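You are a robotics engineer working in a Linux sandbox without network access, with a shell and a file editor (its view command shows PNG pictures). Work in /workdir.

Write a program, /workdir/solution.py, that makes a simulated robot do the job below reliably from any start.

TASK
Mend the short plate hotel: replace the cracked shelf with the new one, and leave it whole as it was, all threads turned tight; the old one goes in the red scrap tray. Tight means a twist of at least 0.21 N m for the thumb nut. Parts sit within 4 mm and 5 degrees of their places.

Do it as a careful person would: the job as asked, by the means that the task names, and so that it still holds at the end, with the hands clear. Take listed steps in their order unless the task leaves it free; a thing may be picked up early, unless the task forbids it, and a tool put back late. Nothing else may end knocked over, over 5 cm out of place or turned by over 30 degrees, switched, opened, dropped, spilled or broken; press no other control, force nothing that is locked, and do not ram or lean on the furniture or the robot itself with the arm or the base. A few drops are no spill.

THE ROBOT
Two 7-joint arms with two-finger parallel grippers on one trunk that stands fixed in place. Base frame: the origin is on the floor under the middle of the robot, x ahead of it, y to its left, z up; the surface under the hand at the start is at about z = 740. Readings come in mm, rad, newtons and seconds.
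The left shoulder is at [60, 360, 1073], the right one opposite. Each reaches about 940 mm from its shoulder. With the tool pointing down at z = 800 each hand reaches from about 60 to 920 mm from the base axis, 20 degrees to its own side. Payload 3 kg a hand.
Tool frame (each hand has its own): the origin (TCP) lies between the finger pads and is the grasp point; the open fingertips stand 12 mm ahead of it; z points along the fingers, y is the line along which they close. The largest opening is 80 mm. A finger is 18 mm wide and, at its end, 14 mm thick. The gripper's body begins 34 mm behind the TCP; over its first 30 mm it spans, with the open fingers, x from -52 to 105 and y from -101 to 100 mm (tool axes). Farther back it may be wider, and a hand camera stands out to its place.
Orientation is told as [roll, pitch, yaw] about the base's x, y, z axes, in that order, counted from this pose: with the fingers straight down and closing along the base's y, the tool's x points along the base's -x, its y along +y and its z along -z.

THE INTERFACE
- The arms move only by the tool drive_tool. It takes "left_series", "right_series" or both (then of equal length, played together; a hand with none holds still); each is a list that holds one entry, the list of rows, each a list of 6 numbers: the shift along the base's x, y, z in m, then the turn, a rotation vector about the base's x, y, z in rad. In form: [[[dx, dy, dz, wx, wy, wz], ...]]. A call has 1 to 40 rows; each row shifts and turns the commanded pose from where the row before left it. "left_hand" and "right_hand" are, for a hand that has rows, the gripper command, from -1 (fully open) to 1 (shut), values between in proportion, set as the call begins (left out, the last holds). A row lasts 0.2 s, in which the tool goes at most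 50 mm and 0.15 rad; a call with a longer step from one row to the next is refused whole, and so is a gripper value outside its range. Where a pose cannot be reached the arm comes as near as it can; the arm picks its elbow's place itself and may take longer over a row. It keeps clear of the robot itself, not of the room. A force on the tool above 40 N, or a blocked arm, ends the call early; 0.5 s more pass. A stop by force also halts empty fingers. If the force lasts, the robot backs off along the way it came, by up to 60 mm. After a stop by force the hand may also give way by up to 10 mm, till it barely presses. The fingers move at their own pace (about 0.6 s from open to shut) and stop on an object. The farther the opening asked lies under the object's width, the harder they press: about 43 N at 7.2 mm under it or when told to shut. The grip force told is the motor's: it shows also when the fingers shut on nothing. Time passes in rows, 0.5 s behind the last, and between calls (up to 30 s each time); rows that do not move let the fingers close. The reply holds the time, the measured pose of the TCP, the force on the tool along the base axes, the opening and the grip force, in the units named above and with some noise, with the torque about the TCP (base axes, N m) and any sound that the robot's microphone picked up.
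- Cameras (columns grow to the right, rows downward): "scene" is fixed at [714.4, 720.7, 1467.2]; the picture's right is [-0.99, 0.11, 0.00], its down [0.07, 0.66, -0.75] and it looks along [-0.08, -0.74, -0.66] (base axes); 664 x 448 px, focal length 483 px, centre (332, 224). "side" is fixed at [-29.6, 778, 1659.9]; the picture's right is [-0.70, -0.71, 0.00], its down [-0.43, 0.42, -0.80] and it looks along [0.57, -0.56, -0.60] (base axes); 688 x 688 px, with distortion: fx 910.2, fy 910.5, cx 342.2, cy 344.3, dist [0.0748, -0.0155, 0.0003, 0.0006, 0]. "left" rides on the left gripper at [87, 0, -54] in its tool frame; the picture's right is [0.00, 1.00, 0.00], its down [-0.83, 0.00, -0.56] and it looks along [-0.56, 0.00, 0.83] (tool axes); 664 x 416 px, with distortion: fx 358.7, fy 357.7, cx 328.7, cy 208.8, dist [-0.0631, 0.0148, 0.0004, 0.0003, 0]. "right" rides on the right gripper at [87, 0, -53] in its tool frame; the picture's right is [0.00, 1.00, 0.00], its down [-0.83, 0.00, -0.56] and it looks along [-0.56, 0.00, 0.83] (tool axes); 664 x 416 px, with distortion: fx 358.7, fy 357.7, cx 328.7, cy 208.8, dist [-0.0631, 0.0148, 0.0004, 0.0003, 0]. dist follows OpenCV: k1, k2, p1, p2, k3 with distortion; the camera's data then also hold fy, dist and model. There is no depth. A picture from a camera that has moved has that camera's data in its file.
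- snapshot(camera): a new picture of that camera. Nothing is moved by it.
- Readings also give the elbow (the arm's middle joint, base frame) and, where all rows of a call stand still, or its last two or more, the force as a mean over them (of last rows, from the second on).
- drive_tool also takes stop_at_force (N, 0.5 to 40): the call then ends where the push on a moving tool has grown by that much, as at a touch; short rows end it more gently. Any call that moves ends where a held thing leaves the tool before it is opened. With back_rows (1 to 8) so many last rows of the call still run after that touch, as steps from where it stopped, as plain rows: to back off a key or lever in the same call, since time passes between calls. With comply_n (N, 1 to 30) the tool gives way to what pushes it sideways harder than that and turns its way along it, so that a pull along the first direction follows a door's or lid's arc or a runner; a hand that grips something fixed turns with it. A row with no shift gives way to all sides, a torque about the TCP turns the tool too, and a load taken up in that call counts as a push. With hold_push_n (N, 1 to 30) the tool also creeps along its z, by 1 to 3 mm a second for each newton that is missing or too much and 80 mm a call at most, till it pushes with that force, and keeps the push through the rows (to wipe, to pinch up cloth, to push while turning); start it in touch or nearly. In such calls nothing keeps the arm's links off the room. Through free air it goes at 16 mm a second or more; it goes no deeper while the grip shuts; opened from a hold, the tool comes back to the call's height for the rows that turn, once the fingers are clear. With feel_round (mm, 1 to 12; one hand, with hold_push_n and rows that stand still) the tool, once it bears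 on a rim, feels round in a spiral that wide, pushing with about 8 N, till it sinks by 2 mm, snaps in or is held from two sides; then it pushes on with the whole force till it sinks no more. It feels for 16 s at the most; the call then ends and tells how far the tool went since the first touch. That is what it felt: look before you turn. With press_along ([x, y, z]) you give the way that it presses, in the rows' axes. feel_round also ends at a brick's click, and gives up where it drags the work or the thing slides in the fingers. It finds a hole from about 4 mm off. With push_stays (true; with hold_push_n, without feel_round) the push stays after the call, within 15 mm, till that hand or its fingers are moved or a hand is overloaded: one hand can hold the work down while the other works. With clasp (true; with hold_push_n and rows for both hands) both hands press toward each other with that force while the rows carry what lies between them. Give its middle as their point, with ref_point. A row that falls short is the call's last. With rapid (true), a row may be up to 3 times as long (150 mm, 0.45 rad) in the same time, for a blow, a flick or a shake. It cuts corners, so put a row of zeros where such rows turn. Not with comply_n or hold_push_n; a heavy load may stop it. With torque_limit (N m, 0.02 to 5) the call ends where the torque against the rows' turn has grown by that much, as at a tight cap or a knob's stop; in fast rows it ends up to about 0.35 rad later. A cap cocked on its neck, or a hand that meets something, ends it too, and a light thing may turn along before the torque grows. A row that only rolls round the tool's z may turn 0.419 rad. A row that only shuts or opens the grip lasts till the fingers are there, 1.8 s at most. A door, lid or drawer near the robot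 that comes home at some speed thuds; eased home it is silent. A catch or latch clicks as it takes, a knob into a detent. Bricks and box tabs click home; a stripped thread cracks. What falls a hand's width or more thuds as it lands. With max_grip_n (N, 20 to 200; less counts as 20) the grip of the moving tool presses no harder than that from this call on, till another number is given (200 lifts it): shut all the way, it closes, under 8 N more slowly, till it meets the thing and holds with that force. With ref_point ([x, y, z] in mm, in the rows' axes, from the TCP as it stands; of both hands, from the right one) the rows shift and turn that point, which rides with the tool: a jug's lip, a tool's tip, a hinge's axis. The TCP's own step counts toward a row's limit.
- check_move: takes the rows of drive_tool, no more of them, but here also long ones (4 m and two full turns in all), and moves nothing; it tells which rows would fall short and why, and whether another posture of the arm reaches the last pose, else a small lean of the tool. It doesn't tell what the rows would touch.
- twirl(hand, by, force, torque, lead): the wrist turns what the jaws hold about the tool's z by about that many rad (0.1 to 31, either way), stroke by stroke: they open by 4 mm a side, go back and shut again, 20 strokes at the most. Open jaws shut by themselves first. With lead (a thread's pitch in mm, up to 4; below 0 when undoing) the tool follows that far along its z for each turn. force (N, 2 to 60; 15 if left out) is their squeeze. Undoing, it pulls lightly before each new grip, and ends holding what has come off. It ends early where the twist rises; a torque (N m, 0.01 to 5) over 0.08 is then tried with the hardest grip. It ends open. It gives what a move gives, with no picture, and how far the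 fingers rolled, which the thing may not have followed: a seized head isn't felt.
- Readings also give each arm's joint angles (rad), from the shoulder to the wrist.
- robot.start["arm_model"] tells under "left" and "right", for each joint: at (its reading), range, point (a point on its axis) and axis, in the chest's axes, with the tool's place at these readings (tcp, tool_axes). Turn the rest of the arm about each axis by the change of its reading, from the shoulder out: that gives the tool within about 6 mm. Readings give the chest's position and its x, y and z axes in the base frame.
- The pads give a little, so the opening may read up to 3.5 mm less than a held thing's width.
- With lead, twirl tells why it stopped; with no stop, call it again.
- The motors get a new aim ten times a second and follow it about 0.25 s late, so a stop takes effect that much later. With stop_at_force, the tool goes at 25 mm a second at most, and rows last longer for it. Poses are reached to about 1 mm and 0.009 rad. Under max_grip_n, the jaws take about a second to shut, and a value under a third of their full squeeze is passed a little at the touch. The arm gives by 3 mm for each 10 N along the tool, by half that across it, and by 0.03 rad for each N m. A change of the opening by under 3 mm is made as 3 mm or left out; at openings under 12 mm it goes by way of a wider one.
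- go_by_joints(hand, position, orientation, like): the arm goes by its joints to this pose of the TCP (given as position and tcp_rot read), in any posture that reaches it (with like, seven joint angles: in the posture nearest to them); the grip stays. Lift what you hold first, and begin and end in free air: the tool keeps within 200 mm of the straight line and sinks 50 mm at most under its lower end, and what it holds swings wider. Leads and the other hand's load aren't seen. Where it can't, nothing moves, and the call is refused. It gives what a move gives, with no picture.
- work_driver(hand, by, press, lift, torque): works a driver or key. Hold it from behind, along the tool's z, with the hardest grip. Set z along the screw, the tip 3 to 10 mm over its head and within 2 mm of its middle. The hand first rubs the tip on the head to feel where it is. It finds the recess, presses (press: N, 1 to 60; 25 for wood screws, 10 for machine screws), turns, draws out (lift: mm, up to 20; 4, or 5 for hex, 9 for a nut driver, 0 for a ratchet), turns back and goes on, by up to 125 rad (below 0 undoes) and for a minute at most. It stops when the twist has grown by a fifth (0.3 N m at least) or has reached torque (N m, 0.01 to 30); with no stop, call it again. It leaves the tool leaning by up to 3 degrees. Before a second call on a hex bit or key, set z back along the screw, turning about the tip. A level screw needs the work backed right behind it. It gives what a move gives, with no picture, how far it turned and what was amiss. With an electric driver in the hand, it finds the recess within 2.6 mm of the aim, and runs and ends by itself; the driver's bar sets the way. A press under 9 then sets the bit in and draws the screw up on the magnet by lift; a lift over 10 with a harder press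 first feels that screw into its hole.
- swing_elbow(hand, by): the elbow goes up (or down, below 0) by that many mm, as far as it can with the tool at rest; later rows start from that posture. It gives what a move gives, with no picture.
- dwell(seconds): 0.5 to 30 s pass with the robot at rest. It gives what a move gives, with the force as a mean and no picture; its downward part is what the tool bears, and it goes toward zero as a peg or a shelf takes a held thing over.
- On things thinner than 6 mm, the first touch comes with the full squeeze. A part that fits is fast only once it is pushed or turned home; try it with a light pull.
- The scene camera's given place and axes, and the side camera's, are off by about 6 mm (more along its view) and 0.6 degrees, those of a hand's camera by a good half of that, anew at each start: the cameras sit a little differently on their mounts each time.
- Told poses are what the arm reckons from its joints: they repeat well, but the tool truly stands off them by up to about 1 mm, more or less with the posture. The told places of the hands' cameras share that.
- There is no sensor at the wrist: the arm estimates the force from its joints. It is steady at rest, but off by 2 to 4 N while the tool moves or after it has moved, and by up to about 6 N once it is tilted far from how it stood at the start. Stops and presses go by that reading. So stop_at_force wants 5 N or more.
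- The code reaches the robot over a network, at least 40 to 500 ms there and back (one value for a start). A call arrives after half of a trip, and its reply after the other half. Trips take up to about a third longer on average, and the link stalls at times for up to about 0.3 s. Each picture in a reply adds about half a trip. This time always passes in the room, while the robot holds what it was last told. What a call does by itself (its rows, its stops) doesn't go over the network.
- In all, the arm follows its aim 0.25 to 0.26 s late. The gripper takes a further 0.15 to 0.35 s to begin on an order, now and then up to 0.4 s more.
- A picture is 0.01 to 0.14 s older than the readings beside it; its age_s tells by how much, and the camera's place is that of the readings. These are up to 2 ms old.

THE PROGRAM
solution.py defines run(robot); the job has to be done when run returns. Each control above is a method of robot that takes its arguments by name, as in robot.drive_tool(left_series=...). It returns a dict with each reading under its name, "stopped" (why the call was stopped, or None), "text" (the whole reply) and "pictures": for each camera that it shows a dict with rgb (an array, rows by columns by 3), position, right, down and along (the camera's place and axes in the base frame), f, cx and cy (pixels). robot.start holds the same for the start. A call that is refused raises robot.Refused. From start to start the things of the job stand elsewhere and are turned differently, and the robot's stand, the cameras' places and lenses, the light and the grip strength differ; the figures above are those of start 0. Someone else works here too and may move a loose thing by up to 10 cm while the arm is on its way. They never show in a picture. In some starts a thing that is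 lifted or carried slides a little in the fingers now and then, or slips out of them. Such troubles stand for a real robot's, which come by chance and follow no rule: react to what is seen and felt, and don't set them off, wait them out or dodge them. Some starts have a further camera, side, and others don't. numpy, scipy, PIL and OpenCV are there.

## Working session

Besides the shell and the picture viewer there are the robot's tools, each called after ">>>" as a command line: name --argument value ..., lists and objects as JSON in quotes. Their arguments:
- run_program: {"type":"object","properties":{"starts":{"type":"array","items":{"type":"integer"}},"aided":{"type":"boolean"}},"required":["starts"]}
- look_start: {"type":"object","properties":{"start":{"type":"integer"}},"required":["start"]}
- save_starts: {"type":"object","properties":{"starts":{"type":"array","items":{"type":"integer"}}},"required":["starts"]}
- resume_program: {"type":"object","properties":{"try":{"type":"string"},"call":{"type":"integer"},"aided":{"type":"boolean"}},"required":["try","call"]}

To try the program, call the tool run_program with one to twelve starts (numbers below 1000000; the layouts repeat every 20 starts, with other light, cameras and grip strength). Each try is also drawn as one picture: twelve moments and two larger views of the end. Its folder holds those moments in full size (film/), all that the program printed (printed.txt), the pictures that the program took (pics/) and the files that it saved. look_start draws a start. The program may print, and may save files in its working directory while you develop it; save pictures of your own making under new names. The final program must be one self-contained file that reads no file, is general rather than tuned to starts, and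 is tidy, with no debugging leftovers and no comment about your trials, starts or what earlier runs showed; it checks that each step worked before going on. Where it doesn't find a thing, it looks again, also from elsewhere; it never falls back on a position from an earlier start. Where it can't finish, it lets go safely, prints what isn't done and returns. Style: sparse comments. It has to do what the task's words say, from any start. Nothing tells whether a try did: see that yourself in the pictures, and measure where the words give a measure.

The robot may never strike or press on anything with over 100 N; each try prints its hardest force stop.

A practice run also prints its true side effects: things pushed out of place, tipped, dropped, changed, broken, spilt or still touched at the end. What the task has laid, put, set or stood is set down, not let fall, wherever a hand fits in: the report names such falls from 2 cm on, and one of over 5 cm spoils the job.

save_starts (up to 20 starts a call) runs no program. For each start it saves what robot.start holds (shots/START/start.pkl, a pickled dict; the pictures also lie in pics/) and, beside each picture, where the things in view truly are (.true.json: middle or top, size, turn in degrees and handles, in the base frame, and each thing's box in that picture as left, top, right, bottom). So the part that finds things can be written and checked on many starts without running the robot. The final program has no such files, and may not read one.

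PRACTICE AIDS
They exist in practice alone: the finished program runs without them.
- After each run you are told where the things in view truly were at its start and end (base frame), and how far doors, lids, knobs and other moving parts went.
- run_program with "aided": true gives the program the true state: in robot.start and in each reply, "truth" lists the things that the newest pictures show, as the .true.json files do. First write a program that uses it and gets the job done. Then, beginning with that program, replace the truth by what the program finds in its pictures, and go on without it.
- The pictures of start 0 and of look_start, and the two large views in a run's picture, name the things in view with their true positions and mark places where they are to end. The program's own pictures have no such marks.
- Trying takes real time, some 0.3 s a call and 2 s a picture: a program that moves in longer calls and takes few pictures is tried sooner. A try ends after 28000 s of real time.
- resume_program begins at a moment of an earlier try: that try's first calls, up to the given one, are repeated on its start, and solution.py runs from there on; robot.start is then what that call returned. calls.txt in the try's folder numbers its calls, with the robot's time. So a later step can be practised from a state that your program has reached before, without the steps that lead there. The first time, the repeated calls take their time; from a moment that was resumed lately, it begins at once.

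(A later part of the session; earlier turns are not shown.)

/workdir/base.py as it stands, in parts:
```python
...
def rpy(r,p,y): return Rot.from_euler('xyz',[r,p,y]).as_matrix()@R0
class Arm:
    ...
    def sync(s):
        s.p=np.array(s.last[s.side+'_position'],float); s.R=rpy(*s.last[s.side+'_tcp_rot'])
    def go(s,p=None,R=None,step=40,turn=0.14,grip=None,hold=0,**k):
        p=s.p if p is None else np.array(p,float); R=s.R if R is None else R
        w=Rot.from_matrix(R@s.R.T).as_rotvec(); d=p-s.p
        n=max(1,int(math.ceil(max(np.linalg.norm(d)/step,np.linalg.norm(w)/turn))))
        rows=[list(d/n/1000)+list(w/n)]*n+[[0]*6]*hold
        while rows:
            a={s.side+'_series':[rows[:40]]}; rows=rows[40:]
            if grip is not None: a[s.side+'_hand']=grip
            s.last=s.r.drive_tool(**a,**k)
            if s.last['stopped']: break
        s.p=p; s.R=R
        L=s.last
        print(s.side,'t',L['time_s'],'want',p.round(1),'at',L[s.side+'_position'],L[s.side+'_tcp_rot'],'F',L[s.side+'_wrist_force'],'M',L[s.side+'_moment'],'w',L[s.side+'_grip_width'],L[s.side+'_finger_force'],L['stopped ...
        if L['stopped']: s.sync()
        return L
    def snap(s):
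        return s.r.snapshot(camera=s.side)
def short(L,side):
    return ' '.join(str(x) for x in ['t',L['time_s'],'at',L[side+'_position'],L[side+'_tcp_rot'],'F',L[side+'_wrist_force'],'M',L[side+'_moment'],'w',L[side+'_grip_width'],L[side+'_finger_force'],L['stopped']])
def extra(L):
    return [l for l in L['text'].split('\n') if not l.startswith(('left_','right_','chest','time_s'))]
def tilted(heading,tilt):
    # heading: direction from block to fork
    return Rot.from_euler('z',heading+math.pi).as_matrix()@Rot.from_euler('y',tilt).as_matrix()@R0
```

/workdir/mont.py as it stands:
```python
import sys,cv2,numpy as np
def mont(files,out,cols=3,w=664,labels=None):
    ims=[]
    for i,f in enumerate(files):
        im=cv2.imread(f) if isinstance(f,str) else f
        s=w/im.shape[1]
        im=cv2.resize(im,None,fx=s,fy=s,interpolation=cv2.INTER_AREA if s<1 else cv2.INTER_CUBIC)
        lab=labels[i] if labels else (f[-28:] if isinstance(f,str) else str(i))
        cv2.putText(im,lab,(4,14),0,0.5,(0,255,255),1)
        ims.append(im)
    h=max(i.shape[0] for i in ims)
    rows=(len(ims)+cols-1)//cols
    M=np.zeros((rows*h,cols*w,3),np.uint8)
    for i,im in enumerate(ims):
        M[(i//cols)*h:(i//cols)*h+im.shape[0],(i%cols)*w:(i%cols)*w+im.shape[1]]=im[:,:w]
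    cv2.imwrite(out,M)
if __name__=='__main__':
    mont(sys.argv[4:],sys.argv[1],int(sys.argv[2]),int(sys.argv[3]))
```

```bash
cd /workdir; head -8 runs/003_start0/printed.txt | cut -c1-900; ls runs/003_start0/pics/*.png; cat runs/003_start0/calls.txt | head -14
```

```text
left t 2.6 want [ 500.  450. 1150.] at [501.0, 449.7, 1150.2] [0.0, 0.0, 0.0] F [0.7, 1.3, 2.3] M [-0.33, 0.03, 0.04] w 79.9 0.1 None []
right t 5.0 want [ 675. -105.  960.] at [675.1, -105.4, 961.2] [-0.001, 0.003, 0.0] F [0.1, 0.3, 0.7] M [-0.06, 0.03, 0.31] w 79.9 0.0 None []
right t 7.1 want [ 675. -105.  914.] at [674.9, -105.7, 914.3] [0.0, 0.002, 0.0] F [1.1, 1.2, 1.2] M [-0.15, 0.09, 0.18] w 79.9 0.0 None []
t 78.6 at [675.1, -104.2, 918.8] [0.007, 0.002, -2.087] F [0.7, 1.7, -0.1] M [-0.3, 0.1, -0.01] w 48.5 0.0 None ['fingers rolled: -16.755', 'strokes: 6'] ['stopped', 'text', 'time_s', 'chest position', 'chest axes', 'fingers rolled', 'strokes', 'truth', 'pictures']
t 143.7 at [674.6, -104.8, 922.7] [-0.004, 0.005, -2.084] F [0.7, 0.0, -0.5] M [0.0, 0.08, 0.02] w 48.5 0.1 None ['fingers rolled: -12.566', 'strokes: 5'] ['stopped', 'text', 'time_s', 'chest position', 'chest axes', 'fingers rolled', 'strokes', 'truth', 'pictures']
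t 191.4 at [674.5, -104.7, 930.1] [-0.002, -0.005, -2.084] F [-0.1, 0.4, -0.9] M [-0.17, 0.0, -0.04] w 31.4 21.5 it has come off its thread and is still held ['fingers rolled: -9.425', 'strokes: 4', 'stopped: it has come off its thread and is still held'] ['stopped', 'text', 'time_s', 'chest position', 'chest axes', 'fingers rolled', 'strokes', 'truth', 'pictures']
right t 193.4 want [ 674.5 -104.7  960.1] at [674.1, -105.1, 959.8] [-0.002, -0.005, -2.084] F [1.7, 1.0, -0.6] M [-0.04, 0.25, 0.02] w 31.1 41.8 None []
right t 197.0 want [ 520. -250.  950.] at [523.1, -233.2, 948.8] [0.009, -0.005, -2.084] F [0.8, 0.8, -0.6] M [-0.25, 0.13, -0.03] w 31.1 41.7 stopped in row 6 (right hand): the arm was blocked (forearm on something outside); the commanded pose is now the measured one []
runs/003_start0/pics/000_left.png
runs/003_start0/pics/000_right.png
runs/003_start0/pics/000_scene.png
runs/003_start0/pics/000_side.png
runs/003_start0/pics/005_right.png
runs/003_start0/pics/008_right.png
runs/003_start0/pics/011_right.png
runs/003_start0/pics/014_right.png
runs/003_start0/pics/016_right.png
runs/003_start0/pics/017_scene.png
runs/003_start0/pics/018_side.png
runs/003_start0/pics/021_right.png
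runs/003_start0/pics/024_right.png
runs/003_start0/pics/027_right.png
runs/003_start0/pics/030_right.png
runs/003_start0/pics/032_right.png
runs/003_start0/pics/035_right.png
runs/003_start0/pics/036_scene.png
runs/003_start0/pics/037_side.png
1 2.6 s drive_tool
2 5.0 s drive_tool
3 7.1 s drive_tool
4 7.2 s snapshot
5 78.6 s twirl
6 78.8 s snapshot
7 143.7 s twirl
8 143.9 s snapshot
9 191.4 s twirl
10 191.5 s snapshot
11 193.4 s drive_tool
12 193.6 s snapshot
13 193.8 s snapshot
14 194.0 s snapshot
```

View /workdir/runs/003_start0/film.png

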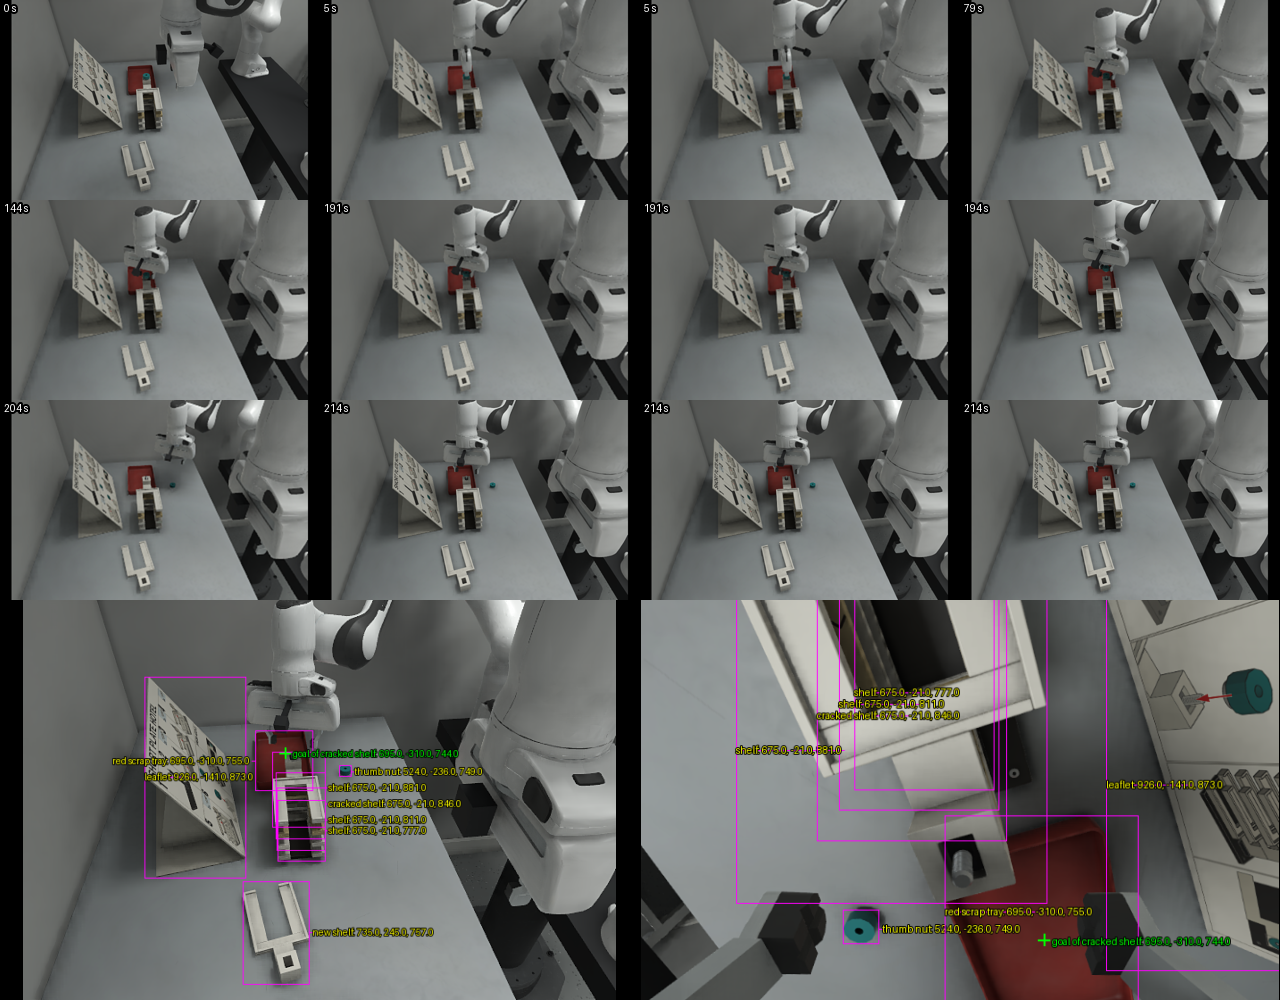

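```bash
cd /workdir; cat > geo.py <<'E'
import json,cv2,numpy as np,pickle
def load(path):
    d=json.load(open(path.replace('.png','.json')))
    d={k:(np.array(v,float) if isinstance(v,list) else v) for k,v in d.items()}
    d['rgb']=cv2.imread(path)[:,:,::-1].copy()
    return d
def K(c): return np.array([[c['f'],0,c['cx']],[0,c.get('fy',c['f']),c['cy']],[0,0,1.]])
def axes(c): return np.array([c['right'],c['down'],c['along']],float)
def ray(c,uv):
    uv=np.array(uv,float).reshape(-1,1,2)
    n=cv2.undistortPoints(uv,K(c),np.array(c.get('dist',np.zeros(5)),float)).reshape(-1,2)
    d=np.c_[n,np.ones(len(n))]@axes(c)
    return d/np.linalg.norm(d,axis=1,keepdims=True)
def onz(c,uv,z):
    d=ray(c,uv); p=c['position']
    return p+d*((z-p[2])/d[:,2])[:,None]
def proj(c,P):
    q=(np.array(P,float).reshape(-1,3)-c['position'])@axes(c).T
    x=q[:,0]/q[:,2]; y=q[:,1]/q[:,2]
    k1,k2,p1,p2,k3=c.get('dist',np.zeros(5)); r2=x*x+y*y; g=1+k1*r2+k2*r2*r2+k3*r2**3
    xd=x*g+2*p1*x*y+p2*(r2+2*x*x); yd=y*g+p1*(r2+2*y*y)+2*p2*x*y
    return np.c_[c['f']*xd+c['cx'],c.get('fy',c['f'])*yd+c['cy']]
def ortho(c,z,x0,x1,y0,y1,s):
    # rows: x decreasing, cols: y decreasing
    xs=np.arange(x1,x0,-1/s); ys=np.arange(y1,y0,-1/s)
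    X,Y=np.meshgrid(xs,ys,indexing='ij')
    P=np.c_[X.ravel(),Y.ravel(),np.full(X.size,z)]
    uv=proj(c,P).reshape(*X.shape,2).astype(np.float32)
    uv[(((P-c['position'])@c['along'])<=0).reshape(X.shape)]=-1
    return cv2.remap(c['rgb'],uv[...,0],uv[...,1],cv2.INTER_LINEAR)[:,:,::-1].copy()
E
python3 - <<'E'
from geo import *
from mont import mont
ims=[];lab=[]
for s in [0,1,3,4,5,6,7,10,12,14,16,18]:
    c=load(f'shots/{s}/pics/000_scene.png')
    im=ortho(c,740,200,1300,-900,900,0.3)
    for x in range(200,1301,100):
        cv2.line(im,(0,int((1300-x)*.3)),(6,int((1300-x)*.3)),(0,255,255)); 
        if x%200==0: cv2.putText(im,str(x),(8,int((1300-x)*.3)+4),0,0.35,(0,255,255))
    for y in range(-900,901,100):
        cv2.line(im,(int((900-y)*.3),0),(int((900-y)*.3),330 if y in(-600,-700,-800) else 6),(0,255,255))
        if y%200==0: cv2.putText(im,str(y),(int((900-y)*.3)-10,325),0,0.35,(0,255,255))
    ims.append(im); lab.append('     '+str(s))
mont(ims,'v/a.png',3,540,lab)
P='runs/003_start0/pics/'
mont([P+'014_right.png',P+'016_right.png',P+'030_right.png',P+'032_right.png'],'v/b.png',2,664)
E
```

```text
(no output)
```

View /workdir/v/a.png

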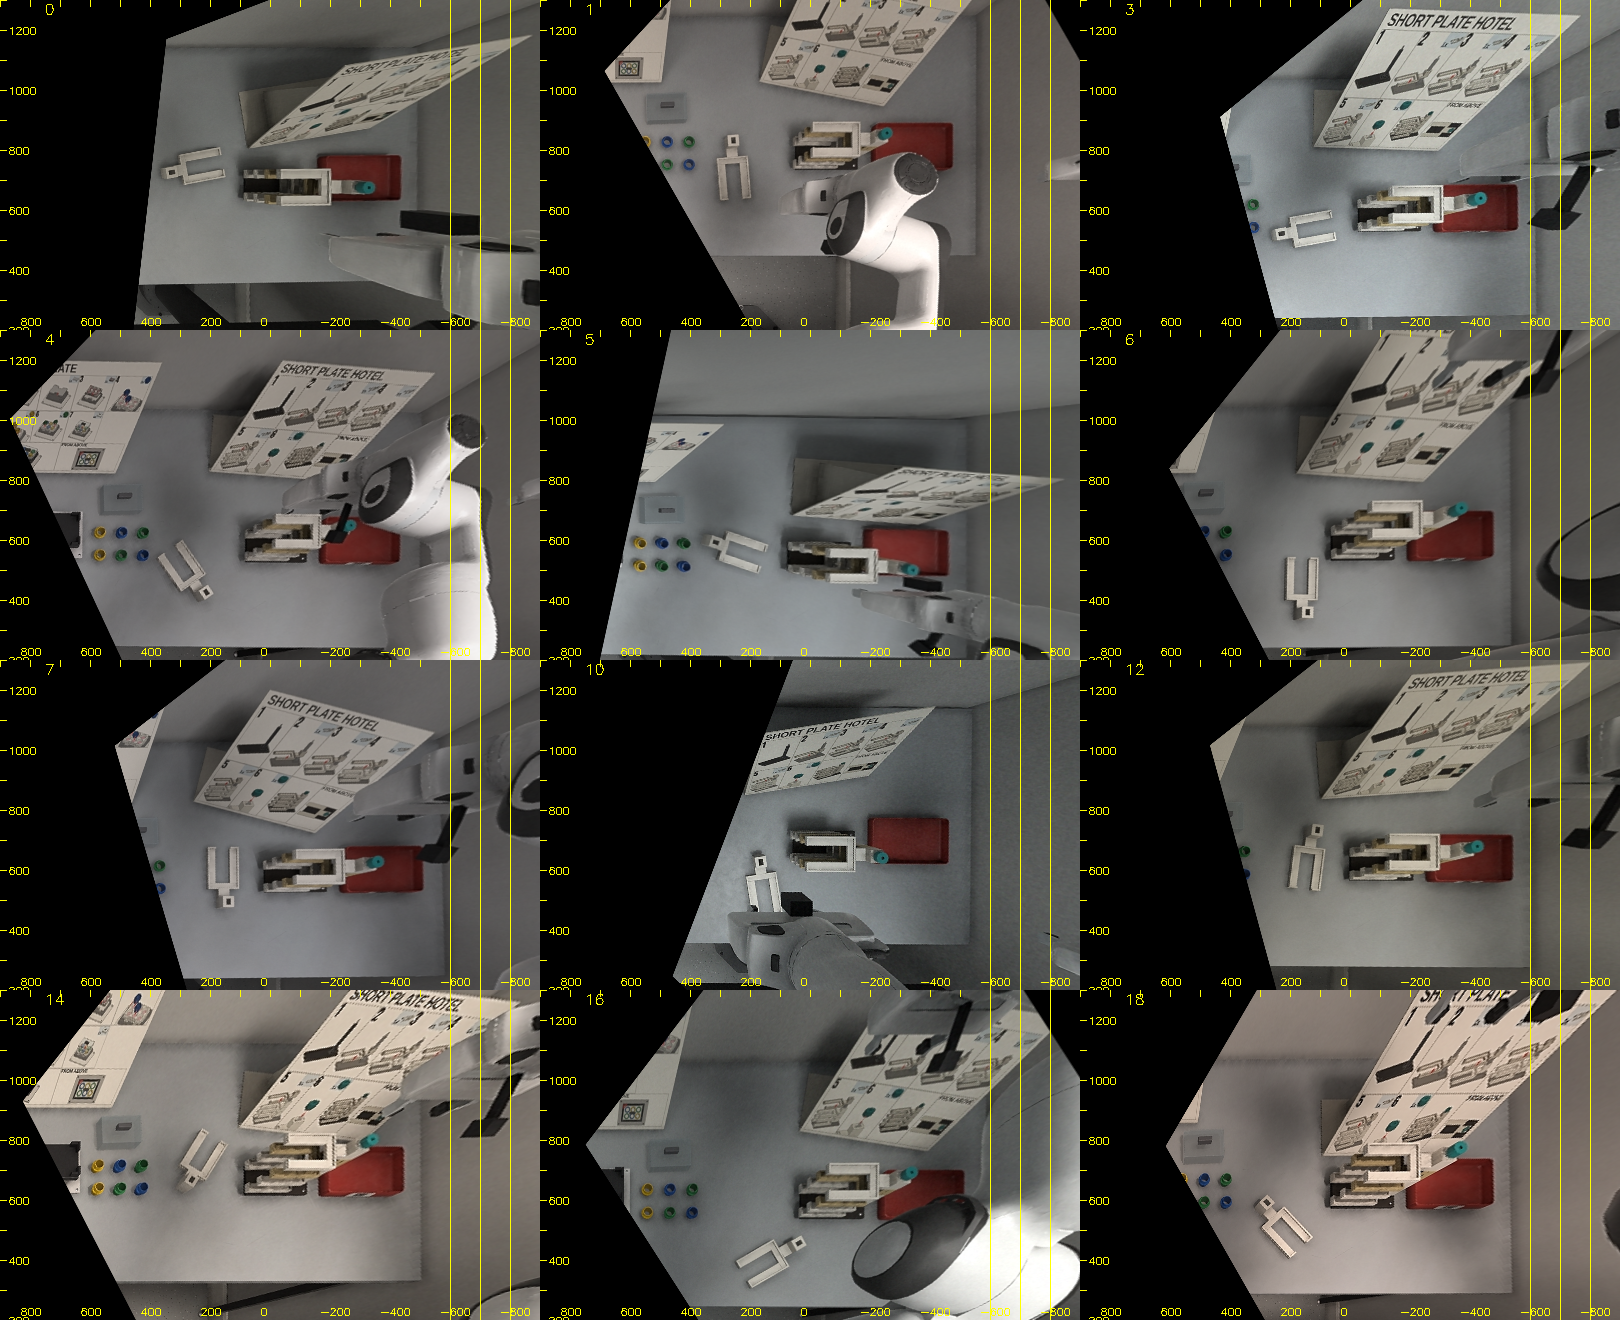

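View /workdir/v/b.png

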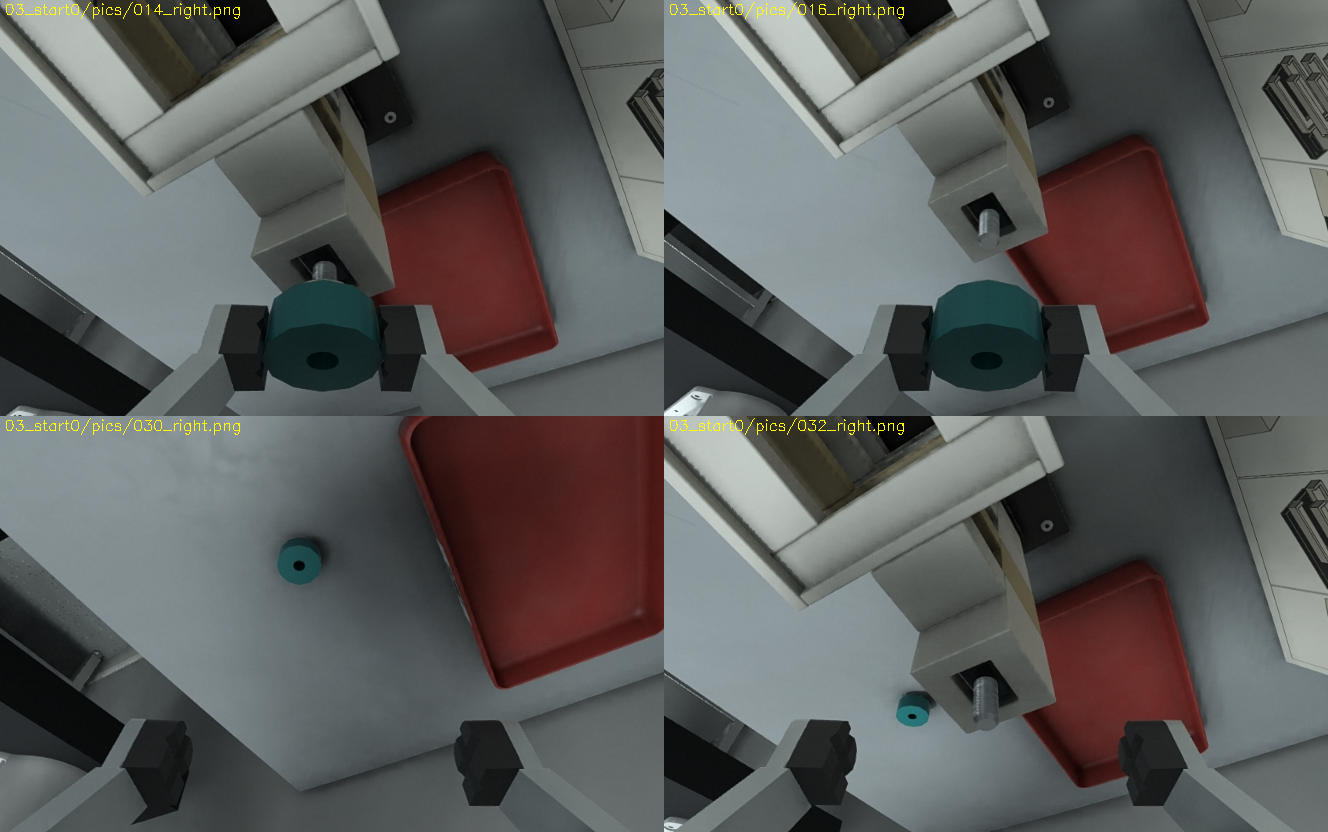

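```bash
cd /workdir; cat > kin.py <<'E'
import pickle,numpy as np,math
from scipy.spatial.transform import Rotation as Rot
from base import *
class Kin:
    def __init__(s,m,chest=(0,0,1073)):
        s.q0=np.array(m['at']); s.lim=np.array(m['range']); s.pt=np.array(m['point'])+chest; s.ax=np.array(m['axis']); s.ax/=np.linalg.norm(s.ax,axis=1)[:,None]
        s.tcp=np.array(m['tcp'])+chest; s.R=np.array(m['tool_axes']).T
    def fk(s,q):
        R=np.eye(3); t=np.zeros(3); P=[];A=[]
        for i in range(7):
            p=R@s.pt[i]+t; a=R@s.ax[i]; P.append(p); A.append(a)
            Q=cv2.Rodrigues(a*(q[i]-s.q0[i]))[0]
            R=Q@R; t=Q@(t-p)+p
        return R@s.tcp+t,R@s.R,np.array(P),np.array(A)
    def ik(s,p,R,q,q3=None):
        q=np.array(q,float)
        if q3 is not None: q[2]=q3
        for it in range(80):
            x,Q,P,A=s.fk(q)
            e=np.r_[(p-x)/300,cv2.Rodrigues(R@Q.T)[0].ravel()]
            if np.abs(e).max()<1e-4: return q,P
            J=np.r_[np.cross(A,x-P).T/300,A.T]
            if q3 is not None: J[:,2]=0
            d=J.T@np.linalg.solve(J@J.T+1e-3*np.eye(6),e)
            q+=d*min(1,0.3/np.abs(d).max())
        return None,None
m=pickle.load(open('shots/0/start.pkl','rb'))['arm_model']
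KR=Kin(m['right']); KL=Kin(m['left'])
if __name__=='__main__':
    np.set_printoptions(precision=2,suppress=True,linewidth=150)
    x,Q,P,A=KR.fk([-0.592, 0.829, 1.138, 1.801, -0.726, 0.909, -3.599]); print(x,P[3],P[4])
    for (px,py) in [(575,-105),(575,-205),(675,-105),(775,-105)]:
        for name,p,R in [('G1 post',[px,py,860],tilted(math.pi/2,0.75)),('G1 park',[px-160,py-50,765],tilted(math.pi/2,0.75)),('G1 tray',[px+20,py-290,770],tilted(math.pi/2,0.75))]:
            for q3 in (-0.4,0,0.4):
                q,P=KR.ik(np.array(p,float),R,[0.1,0.2,0,2,-0.6,1.3,1.6],q3)
                print(px,py,name,q3,None if q is None else (q,P[3].round(),P[4].round(),P[6].round()))
E
python3 kin.py | sed 's/array//g'
python3 - <<'E'
import sys; sys.path.insert(0,'/workdir')
from geo import *
P='/workdir/runs/003_start0/pics/'
for f in ['005','008','011','014']:
    c=load(P+f+'_right.png'); im=c['rgb'].astype(int)
    m=((im[...,1]-im[...,0]>22)&(im[...,2]-im[...,0]>22)).astype(np.uint8)
    n,l,st,ce=cv2.connectedComponentsWithStats(m); i=1+np.argmax(st[1:,4]); print(f,st[i],ce[i],c['position'])
E
```

```text
[ 673.26 -100.3   948.57] [ 314.52 -440.93 1261.02] [ 601.27 -204.21 1134.6 ]
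575 -105 G1 post -0.4 (([ 0.71,  0.44, -0.4 ,  2.16,  1.39,  0.87,  0.81]), ([ 235., -252., 1327.]), ([ 511., -202., 1053.]), ([ 575., -173.,  933.]))
575 -105 G1 post 0 (([0.34, 0.4 , 0.  , 2.17, 1.27, 0.74, 0.85]), ([ 249., -294., 1331.]), ([ 509., -204., 1051.]), ([ 575., -173.,  933.]))
575 -105 G1 post 0.4 (([-0.04,  0.43,  0.4 ,  2.19,  1.12,  0.61,  0.91]), ([ 263., -337., 1328.]), ([ 506., -206., 1048.]), ([ 575., -173.,  933.]))
575 -105 G1 park -0.4 (([ 0.78,  0.42, -0.4 ,  2.56,  1.77,  0.85,  0.32]), ([ 224., -243., 1330.]), ([ 387., -235.,  973.]), ([ 415., -223.,  838.]))
575 -105 G1 park 0 (([0.36, 0.39, 0.  , 2.55, 1.72, 0.7 , 0.29]), ([ 243., -290., 1334.]), ([ 390., -234.,  974.]), ([ 415., -223.,  838.]))
575 -105 G1 park 0.4 (([-0.05,  0.42,  0.4 ,  2.55,  1.66,  0.55,  0.27]), ([ 261., -338., 1330.]), ([ 392., -234.,  974.]), ([ 415., -223.,  838.]))
575 -105 G1 tray -0.4 (([ 0.13,  0.69, -0.4 ,  2.01,  1.16,  1.13,  0.47]), ([ 322., -359., 1268.]), ([ 555., -479.,  975.]), ([ 595., -463.,  843.]))
575 -105 G1 tray 0 (([-0.24,  0.64,  0.  ,  2.03,  0.94,  0.96,  0.57]), ([ 308., -422., 1277.]), ([ 548., -482.,  972.]), ([ 595., -463.,  843.]))
575 -105 G1 tray 0.4 (([-0.63,  0.68,  0.4 ,  2.06,  0.67,  0.8 ,  0.72]), ([ 288., -487., 1270.]), ([ 537., -488.,  967.]), ([ 595., -463.,  843.]))
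575 -205 G1 post -0.4 (([ 0.51,  0.39, -0.4 ,  2.23,  1.26,  0.95,  0.72]), ([ 242., -295., 1337.]), ([ 517., -298., 1056.]), ([ 575., -273.,  933.]))
575 -205 G1 post 0 (([0.13, 0.36, 0.  , 2.24, 1.15, 0.83, 0.77]), ([ 246., -335., 1340.]), ([ 514., -300., 1055.]), ([ 575., -273.,  933.]))
575 -205 G1 post 0.4 (([-0.25,  0.38,  0.4 ,  2.25,  1.02,  0.72,  0.83]), ([ 251., -376., 1338.]), ([ 510., -303., 1052.]), ([ 575., -273.,  933.]))
575 -205 G1 park -0.4 (([ 0.5 ,  0.39, -0.4 ,  2.61,  1.54,  0.89,  0.24]), ([ 244., -297., 1336.]), ([ 394., -334.,  975.]), ([ 415., -323.,  838.]))
575 -205 G1 park 0 (([0.08, 0.36, 0.  , 2.61, 1.47, 0.75, 0.25]), ([ 248., -345., 1339.]), ([ 394., -334.,  975.]), ([ 415., -323.,  838.]))
575 -205 G1 park 0.4 (([-0.34,  0.39,  0.4 ,  2.62,  1.38,  0.61,  0.27]), ([ 251., -393., 1336.]), ([ 391., -334.,  974.]), ([ 415., -323.,  838.]))
575 -205 G1 tray -0.4 (([-0.07,  0.76, -0.4 ,  1.87,  1.03,  1.24,  0.45]), ([ 331., -410., 1249.]), ([ 557., -578.,  976.]), ([ 595., -563.,  843.]))
575 -205 G1 tray 0 (([-0.43,  0.71,  0.  ,  1.89,  0.79,  1.07,  0.56]), ([ 304., -471., 1259.]), ([ 548., -582.,  972.]), ([ 595., -563.,  843.]))
575 -205 G1 tray 0.4 (([-0.8 ,  0.75,  0.4 ,  1.92,  0.49,  0.93,  0.73]), ([ 272., -533., 1251.]), ([ 536., -588.,  966.]), ([ 595., -563.,  843.]))
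675 -105 G1 post -0.4 (([ 0.61,  0.66, -0.4 ,  1.81,  1.31,  1.  ,  0.94]), ([ 287., -242., 1276.]), ([ 604., -208., 1047.]), ([ 675., -173.,  933.]))
675 -105 G1 post 0 (([0.27, 0.61, 0.  , 1.82, 1.1 , 0.83, 1.01]), ([ 301., -294., 1284.]), ([ 601., -212., 1044.]), ([ 675., -173.,  933.]))
675 -105 G1 post 0.4 (([-0.08,  0.65,  0.4 ,  1.85,  0.85,  0.68,  1.12]), ([ 314., -348., 1278.]), ([ 596., -218., 1038.]), ([ 675., -173.,  933.]))
675 -105 G1 park -0.4 (([ 0.68,  0.56, -0.4 ,  2.29,  1.61,  0.9 ,  0.49]), ([ 261., -239., 1300.]), ([ 474., -239.,  969.]), ([ 515., -223.,  838.]))
675 -105 G1 park 0 (([0.28, 0.52, 0.  , 2.29, 1.49, 0.72, 0.49]), ([ 280., -296., 1306.]), ([ 473., -239.,  969.]), ([ 515., -223.,  838.]))
675 -105 G1 park 0.4 (([-0.11,  0.56,  0.4 ,  2.3 ,  1.34,  0.54,  0.53]), ([ 294., -354., 1300.]), ([ 471., -240.,  968.]), ([ 515., -223.,  838.]))
675 -105 G1 tray -0.4 (([ 0.1 ,  0.9 , -0.4 ,  1.62,  1.15,  1.24,  0.65]), ([ 357., -362., 1210.]), ([ 642., -485.,  969.]), ([ 695., -463.,  843.]))
675 -105 G1 tray 0 (([-0.22,  0.85,  0.  ,  1.65,  0.87,  1.06,  0.75]), ([ 344., -424., 1221.]), ([ 635., -489.,  965.]), ([ 695., -463.,  843.]))
675 -105 G1 tray 0.4 (([-0.56,  0.89,  0.4 ,  1.68,  0.53,  0.91,  0.91]), ([ 326., -489., 1212.]), ([ 625., -497.,  958.]), ([ 695., -463.,  843.]))
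775 -105 G1 post -0.4 (([ 0.48,  0.93, -0.4 ,  1.34,  1.25,  1.13,  1.11]), ([ 340., -249., 1200.]), ([ 696., -218., 1038.]), ([ 775., -173.,  933.]))
775 -105 G1 post 0 (([0.21, 0.88, 0.  , 1.36, 0.95, 0.96, 1.19]), ([ 350., -297., 1209.]), ([ 693., -222., 1034.]), ([ 775., -173.,  933.]))
775 -105 G1 post 0.4 (([-0.07,  0.92,  0.4 ,  1.39,  0.59,  0.83,  1.33]), ([ 360., -349., 1203.]), ([ 690., -231., 1026.]), ([ 775., -173.,  933.]))
775 -105 G1 park -0.4 (([ 0.59,  0.73, -0.4 ,  1.98,  1.48,  0.97,  0.65]), ([ 301., -238., 1258.]), ([ 561., -245.,  964.]), ([ 615., -223.,  838.]))
775 -105 G1 park 0 (([0.22, 0.68, 0.  , 1.99, 1.28, 0.77, 0.7 ]), ([ 316., -302., 1267.]), ([ 559., -247.,  963.]), ([ 615., -223.,  838.]))
775 -105 G1 park 0.4 (([-0.15,  0.72,  0.4 ,  2.01,  1.02,  0.57,  0.8 ]), ([ 328., -368., 1259.]), ([ 552., -251.,  958.]), ([ 615., -223.,  838.]))
775 -105 G1 tray -0.4 (([ 0.01,  1.21, -0.4 ,  1.04,  1.15,  1.38,  0.88]), ([ 383., -387., 1115.]), ([ 727., -495.,  959.]), ([ 795., -463.,  843.]))
775 -105 G1 tray 0 (([-0.21,  1.16,  0.  ,  1.07,  0.79,  1.23,  0.97]), ([ 376., -426., 1124.]), ([ 723., -500.,  956.]), ([ 795., -463.,  843.]))
775 -105 G1 tray 0.4 (([-0.45,  1.2 ,  0.4 ,  1.1 ,  0.39,  1.12,  1.1 ]), ([ 364., -470., 1118.]), ([ 716., -507.,  949.]), ([ 795., -463.,  843.]))
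005 [ 271  286  109   83 6123] [326.22897273 324.21884697] [ 588.5 -105.4  968.2]
008 [ 267  287  107   61 4420] [321.14547511 314.83778281] [717.2 -28.5 973.1]
011 [ 268  281  106   61 4355] [321.86659013 309.17083812] [717.1 -29.6 976.8]
014 [ 269  280  108   61 4301] [322.7030923  308.17065799] [717.2 -28.8 983.7]
```

```bash
cd /workdir; python3 - <<'E'
s=open('base.py').read()
s=s.replace("L['stopped'],list(L['pictures']))","'q',np.round(L[s.side+'_joint angles'],2).tolist(),'elb',L[s.side+'_elbow'][1],L['stopped'])")
s=s.replace("        if L['stopped']: s.sync()\n","        if L['stopped']: s.sync()\n        if L['stopped'] and 'stop_at_force' not in k and 'torque_limit' not in k: raise SystemError('stopped')\n")
s=s.replace("    def snap(s):","""    def yaw(s):
        q=s.last[s.side+'_joint angles']; g=(q[0]+q[2]-q[6])*(1 if s.side=='right' else -1)
        y=math.atan2(-s.R[0,1],s.R[1,1])
        return y+2*math.pi*round((g-y)/2/math.pi)
    def spin(s,y):
        y0=s.yaw(); n=int(abs(y-y0)/2.5)+1
        for i in range(n): s.go(None,rpy(0,0,y0+(y-y0)*(i+1)/n))
    def snap(s):""")
s=s.replace("L['stopped']])","'q',np.round(L[side+'_joint angles'],2).tolist(),'elb',L[side+'_elbow'][1],L['stopped']])")
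s+='''
def truth(L,names=('thumb nut','shelf','cracked shelf','new shelf')):
    print('   T',[(t['name'][:3],t['centre'],t['yaw'],t['tilt']) for t in L['truth'] if t['name'] in names and not (t['name']=='shelf' and t['centre'][2] in(776,777,778,811,812))])
'''
open('base.py','w').write(s)
E
cat base.py > solution.py; cat >> solution.py <<'E'
def run(robot):
    R=Arm(robot,'right'); L=Arm(robot,'left')
    L.go([500,450,1150])
    R.go([675,-105,970],rpy(0,0,1.2)); R.snap()
    R.go([675,-105,970],rpy(0,0,0)); R.snap()
    R.go([675,-105,970],rpy(0,0,-1.1)); R.snap()
    R.go([675,-105,914],step=10,hold=2); R.snap()
    for i in range(5):
        r=robot.twirl(hand='right',by=-31,lead=-1.75,force=20)
        print(short(r,'right'),extra(r)); R.last=r; R.sync()
        truth(R.snap())
        if r['right_finger_force']>3: break
    R.go(R.p+[0,0,30],step=5); R.snap()
    R.spin(0)
    R.go([540,-300,950]); R.go([540,-300,770]); R.snap()
    R.go([540,-300,745],step=2,stop_at_force=5)
    R.go(grip=-1,hold=4); R.snap()
    R.go([540,-300,830]); truth(R.snap())
    R.go([540,-300,980])
    R.go([675,-105,960]); R.snap()
    R.go([675,-135,925],tilted(math.pi/2,0.75)); R.snap(); robot.snapshot(camera='scene'); robot.snapshot(camera='side')
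    R.go([675,-105,887],step=5,hold=2); R.snap()
    R.go(grip=1,hold=6); truth(R.snap())
    R.go([675,-105,907],step=3,hold=2); truth(R.snap())
    R.go([675,-105,927],step=3,hold=2); truth(R.snap())
    R.go([675,-105,950],step=3,hold=2); truth(R.snap())
    L.go([450,150,1000],rpy(0,0,0))
    L.go([480,50,960],rpy(0,-0.6,-0.8)); L.snap()
E
```

```text
(no output)
```

>>> run_program --starts '[0]' --aided true

```text
start 0: the program ran to its end; ended at 245 s after 47 calls; force stops 0; side effects: ht shelf3 is still touched; picture: runs/004_start0/film.png
truly, at the start (base frame, mm): shelf middle [675.0, -21.0, 777.0], turned -90.0 degrees; shelf middle [675.0, -21.0, 812.0], turned -90.0 degrees; new shelf middle [735.0, 245.0, 757.0], turned 100.0 degrees; shelf middle [675.0, -21.0, 882.0], turned -90.0 degrees; thumb nut middle [675.0, -105.0, 910.0], turned -90.0 degrees; cracked shelf middle [675.0, -21.0, 847.0], turned -90.0 degrees; scrap top [695.0, -310.0, 744.0], turned -90.0 degrees; blue well insert middle [640.0, 420.0, 753.0], turned -90.0 degrees; green well insert middle [715.0, 420.0, 753.0], turned -90.0 degrees
truly, at the end (base frame, mm): shelf middle [675.0, -21.0, 776.0], turned -90.0 degrees; shelf middle [675.0, -21.0, 811.0], turned -90.0 degrees; new shelf middle [735.0, 245.0, 757.0], turned 100.0 degrees; shelf middle [675.0, -21.0, 945.0], turned -90.0 degrees; thumb nut middle [541.0, -301.0, 749.0], turned 154.0 degrees; cracked shelf middle [675.0, -21.0, 846.0], turned -90.0 degrees; scrap top [695.0, -310.0, 744.0], turned -90.0 degrees; leaflet middle [926.0, -141.0, 873.0], turned -81.0 degrees; red scrap tray middle [695.0, -310.0, 755.0], turned -90.0 degrees
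ight t 221.1 want [ 675. -105.  960.] at [674.5, -104.1, 960.1] [-0.004, 0.0, 0.002] F [0.2, -0.1, 1.8] M [-0.04, 0.07, -0.07] w 79.5 0.0 q [0.28, 0.47, 0.14, 1.71, -0.08, 0.97, 0.44] elb -289.9 None
right t 224.6 want [ 675. -135.  925.] at [674.3, -135.2, 925.1] [-0.009, 0.749, -1.585] F [-0.4, -0.8, 0.2] M [-0.17, 0.1, -0.05] w 79.5 0.0 q [0.03, 0.48, 0.2, 1.89, 0.92, 0.85, 1.13] elb -336.0 None
right t 228.2 want [ 675. -105.  887.] at [674.2, -104.7, 886.9] [-0.007, 0.747, -1.579] F [0.9, -0.9, 0.0] M [-0.11, -0.01, 0.17] w 79.5 0.1 q [0.07, 0.57, 0.22, 1.85, 0.95, 0.77, 1.11] elb -325.0 None
right t 231.3 want [ 675. -105.  887.] at [674.2, -104.7, 887.0] [-0.009, 0.745, -1.579] F [1.5, -0.5, 0.4] M [-0.21, 0.0, 0.17] w 35.9 43.2 q [0.07, 0.57, 0.22, 1.85, 0.94, 0.77, 1.11] elb -325.0 None
   T [('new', [735.0, 245.0, 757.0], 100.0, 0), ('she', [675.0, -21.0, 881.0], -90.0, 1), ('thu', [541.0, -301.0, 749.0], 154.0, 0), ('cra', [675.0, -21.0, 846.0], -90.0, 1)]
right t 234.0 want [ 675. -105.  907.] at [674.3, -104.3, 906.7] [-0.006, 0.75, -1.578] F [0.3, -0.5, -1.6] M [-0.11, 0.07, -0.04] w 35.9 43.5 q [0.07, 0.53, 0.22, 1.86, 0.94, 0.79, 1.13] elb -326.0 None
   T [('new', [735.0, 245.0, 757.0], 100.0, 0), ('she', [675.0, -21.0, 901.0], -90.0, 1), ('thu', [541.0, -301.0, 749.0], 154.0, 0), ('cra', [675.0, -21.0, 846.0], -90.0, 1)]
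right t 236.6 want [ 675. -105.  927.] at [674.1, -104.1, 927.5] [-0.006, 0.75, -1.578] F [1.2, 0.4, -1.0] M [-0.3, 0.23, 0.16] w 35.9 43.0 q [0.07, 0.49, 0.22, 1.86, 0.92, 0.82, 1.17] elb -326.9 None
   T [('new', [735.0, 245.0, 757.0], 100.0, 0), ('she', [675.0, -20.0, 922.0], -90.0, 1), ('thu', [541.0, -301.0, 749.0], 154.0, 0), ('cra', [675.0, -21.0, 846.0], -90.0, 1)]
right t 239.5 want [ 675. -105.  950.] at [674.9, -104.7, 950.4] [-0.006, 0.75, -1.578] F [0.7, -0.3, -1.2] M [-0.18, 0.21, 0.19] w 35.9 43.2 q [0.07, 0.46, 0.21, 1.86, 0.9, 0.85, 1.2] elb -327.9 None
   T [('new', [735.0, 245.0, 757.0], 100.0, 0), ('she', [675.0, -21.0, 945.0], -90.0, 1), ('thu', [541.0, -301.0, 749.0], 154.0, 0), ('cra', [675.0, -21.0, 846.0], -90.0, 1)]
left t 242.1 want [ 450.  150. 1000.] at [449.7, 149.9, 999.8] [0.004, 0.0, 0.0] F [1.5, 0.5, 0.1] M [-0.13, 0.09, 0.08] w 79.9 0.1 q [0.22, -0.22, 0.27, 2.51, 0.08, 0.85, 0.44] elb 336.8 None
left t 244.5 want [480.  50. 960.] at [480.1, 49.9, 960.4] [0.0, -0.598, -0.799] F [-0.3, 1.5, 0.0] M [-0.27, 0.0, -0.02] w 79.9 0.0 q [0.64, 0.03, 0.16, 2.52, 1.25, -0.0, -1.25] elb 295.9 None
```

```bash
cd /workdir; d=$(ls -d runs/* | tail -1); echo $d; head -22 $d/printed.txt | cut -c1-330; ls $d/pics/*.png | xargs -n1 basename | tr '\n' ' '
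```

```text
runs/004_start0
left t 1.9 want [ 500.  450. 1150.] at [500.2, 450.1, 1150.0] [-0.002, -0.002, -0.002] F [1.2, 0.6, 2.0] M [-0.19, 0.09, 0.05] w 79.9 0.1 q [-0.02, -0.35, -0.16, 2.23, -0.05, 1.25, -0.16] elb 372.0 None
right t 4.3 want [ 675. -105.  970.] at [674.9, -105.6, 971.1] [0.005, -0.002, 1.202] F [1.0, 0.6, 0.6] M [-0.01, 0.18, 0.04] w 79.9 0.1 q [0.24, 0.46, 0.17, 1.7, -0.08, 0.99, -0.76] elb -295.0 None
right t 6.9 want [ 675. -105.  970.] at [675.0, -105.2, 970.8] [-0.002, 0.0, -0.001] F [0.5, 0.4, 1.3] M [-0.05, 0.05, 0.08] w 79.9 0.0 q [0.4, 0.45, -0.01, 1.7, 0.0, 0.99, 0.39] elb -278.0 None
right t 9.4 want [ 675. -105.  970.] at [675.2, -105.1, 970.3] [0.0, 0.0, -1.101] F [0.0, 1.5, 0.0] M [-0.2, 0.01, -0.08] w 79.9 0.1 q [0.54, 0.46, -0.17, 1.7, 0.09, 0.99, 1.44] elb -263.0 None
right t 11.8 want [ 675. -105.  914.] at [675.1, -105.5, 914.5] [0.0, 0.0, -1.097] F [1.3, 0.7, 0.8] M [-0.06, 0.23, 0.07] w 79.9 0.0 q [0.53, 0.53, -0.16, 1.74, 0.1, 0.88, 1.43] elb -253.9 None
t 86.4 at [674.6, -104.8, 918.8] [0.0, 0.009, -2.138] F [0.9, 0.8, 2.4] M [-0.13, 0.13, 0.22] w 48.5 0.0 q [-0.26, 0.67, 0.76, 1.72, -0.54, 0.96, -3.43] elb -366.0 None ['fingers rolled: -17.802', 'strokes: 6']
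   T [('new', [735.0, 245.0, 757.0], 100.0, 0), ('she', [675.0, -21.0, 881.0], -90.0, 1), ('thu', [675.0, -105.0, 913.0], -150.0, 0), ('cra', [675.0, -21.0, 846.0], -90.0, 1)]
t 150.7 at [674.6, -104.6, 922.5] [-0.012, 0.011, -2.131] F [0.5, 0.3, 0.8] M [-0.27, 0.15, -0.09] w 48.5 0.0 q [-0.26, 0.68, 0.78, 1.71, -0.54, 0.98, -3.44] elb -368.2 None ['fingers rolled: -12.566', 'strokes: 5']
   T [('new', [735.0, 245.0, 757.0], 100.0, 0), ('she', [675.0, -21.0, 881.0], -90.0, 1), ('thu', [675.0, -105.0, 916.0], -149.0, 0), ('cra', [675.0, -21.0, 846.0], -90.0, 1)]
t 198.2 at [673.9, -105.5, 930.0] [-0.005, 0.009, -2.133] F [0.8, 0.3, -0.5] M [-0.09, 0.24, -0.02] w 31.4 21.0 q [-0.27, 0.66, 0.78, 1.72, -0.53, 0.99, -3.44] elb -367.9 it has come off its thread and is still held ['fingers rolled: -9.425', 'strokes: 4', 'stopped: it has come off its thread and is still held']
   T [('new', [735.0, 245.0, 757.0], 100.0, 0), ('she', [675.0, -21.0, 881.0], -90.0, 1), ('thu', [674.0, -105.0, 922.0], 31.0, 1), ('cra', [675.0, -21.0, 846.0], -90.0, 1)]
right t 200.2 want [ 673.9 -105.5  960. ] at [674.0, -105.2, 960.3] [-0.005, 0.009, -2.133] F [1.9, 0.7, 0.1] M [-0.27, 0.38, 0.09] w 31.1 42.0 q [-0.28, 0.62, 0.81, 1.7, -0.5, 1.04, -3.46] elb -367.0 None
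right t 204.1 want [ 673.9 -105.5  960. ] at [674.4, -105.9, 960.4] [0.0, -0.002, 2.081] F [0.9, 0.2, 0.6] M [0.15, 0.22, 0.43] w 31.1 41.6 q [0.0, 0.51, 0.46, 1.71, -0.26, 0.98, -1.53] elb -323.9 None
right t 207.7 want [ 673.9 -105.5  960. ] at [674.0, -105.5, 960.2] [0.002, -0.004, 0.011] F [1.1, 0.5, 0.2] M [0.02, 0.1, 0.26] w 31.1 41.7 q [0.28, 0.46, 0.12, 1.72, -0.07, 0.96, 0.42] elb -289.9 None
right t 209.6 want [ 540. -300.  950.] at [540.1, -300.9, 949.7] [0.0, -0.002, 0.004] F [0.0, 1.3, -0.5] M [-0.29, 0.16, 0.02] w 31.1 41.5 q [0.09, -0.01, 0.03, 2.43, -0.0, 0.72, 0.12] elb -350.0 None
right t 211.2 want [ 540. -300.  770.] at [540.3, -299.8, 770.6] [-0.002, -0.002, 0.004] F [0.9, 0.5, 1.7] M [0.0, 0.23, 0.04] w 31.1 41.4 q [0.1, 0.44, 0.02, 2.42, -0.03, 0.28, 0.15] elb -337.0 None
right t 213.9 want [ 540. -300.  745.] at [540.8, -300.5, 757.7] [-0.002, -0.002, 0.004] F [1.0, 0.2, 1.1] M [-0.24, 0.01, 0.14] w 31.1 41.3 q [0.1, 0.48, 0.02, 2.4, -0.04, 0.25, 0.15] elb -335.8 stopped in row 9 (right hand): the force on the tool changed by as much as was asked; the commanded pose now lies on the row's line, a
right t 216.3 want [ 540.8 -300.5  757.7] at [540.8, -300.5, 757.6] [-0.002, -0.002, 0.004] F [1.1, 0.2, 1.1] M [-0.23, 0.01, 0.14] w 79.5 0.1 q [0.1, 0.48, 0.02, 2.4, -0.04, 0.25, 0.15] elb -335.8 None
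right t 217.6 want [ 540. -300.  830.] at [539.5, -299.8, 828.8] [0.0, -0.003, 0.002] F [0.1, 0.6, -0.4] M [-0.01, 0.15, 0.16] w 79.5 0.1 q [0.09, 0.27, 0.03, 2.46, -0.02, 0.41, 0.14] elb -341.9 None
   T [('new', [735.0, 245.0, 757.0], 100.0, 0), ('she', [675.0, -21.0, 881.0], -90.0, 1), ('thu', [541.0, -301.0, 749.0], 154.0, 0), ('cra', [675.0, -21.0, 846.0], -90.0, 1)]
right t 219.2 want [ 540. -300.  980.] at [539.2, -300.3, 979.4] [-0.002, -0.002, 0.004] F [1.4, 1.6, 1.2] M [-0.17, 0.18, -0.16] w 79.5 0.1 q [0.09, -0.07, 0.04, 2.41, 0.0, 0.8, 0.12] elb -352.0 None
right t 221.1 want [ 675. -105.  960.] at [674.5, -104.1, 960.1] [-0.004, 0.0, 0.002] F [0.2, -0.1, 1.8] M [-0.04, 0.07, -0.07] w 79.5 0.0 q [0.28, 0.47, 0.14, 1.71, -0.08, 0.97, 0.44] elb -289.9 None
000_left.png 000_right.png 000_scene.png 000_side.png 003_right.png 006_right.png 008_right.png 010_right.png 014_right.png 017_right.png 020_right.png 022_right.png 028_right.png 031_right.png 033_right.png 037_right.png 039_right.png 040_scene.png 041_side.png 043_right.png 045_right.png 047_right.png 049_right.png 052_right.png 055_left.png 
```

```bash
cd /workdir; P=runs/004_start0/pics; python3 mont.py v/a.png 2 830 $P/039_right.png $P/045_right.png $P/047_right.png $P/049_right.png $P/052_right.png $P/055_left.png
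```

```text
(no output)
```

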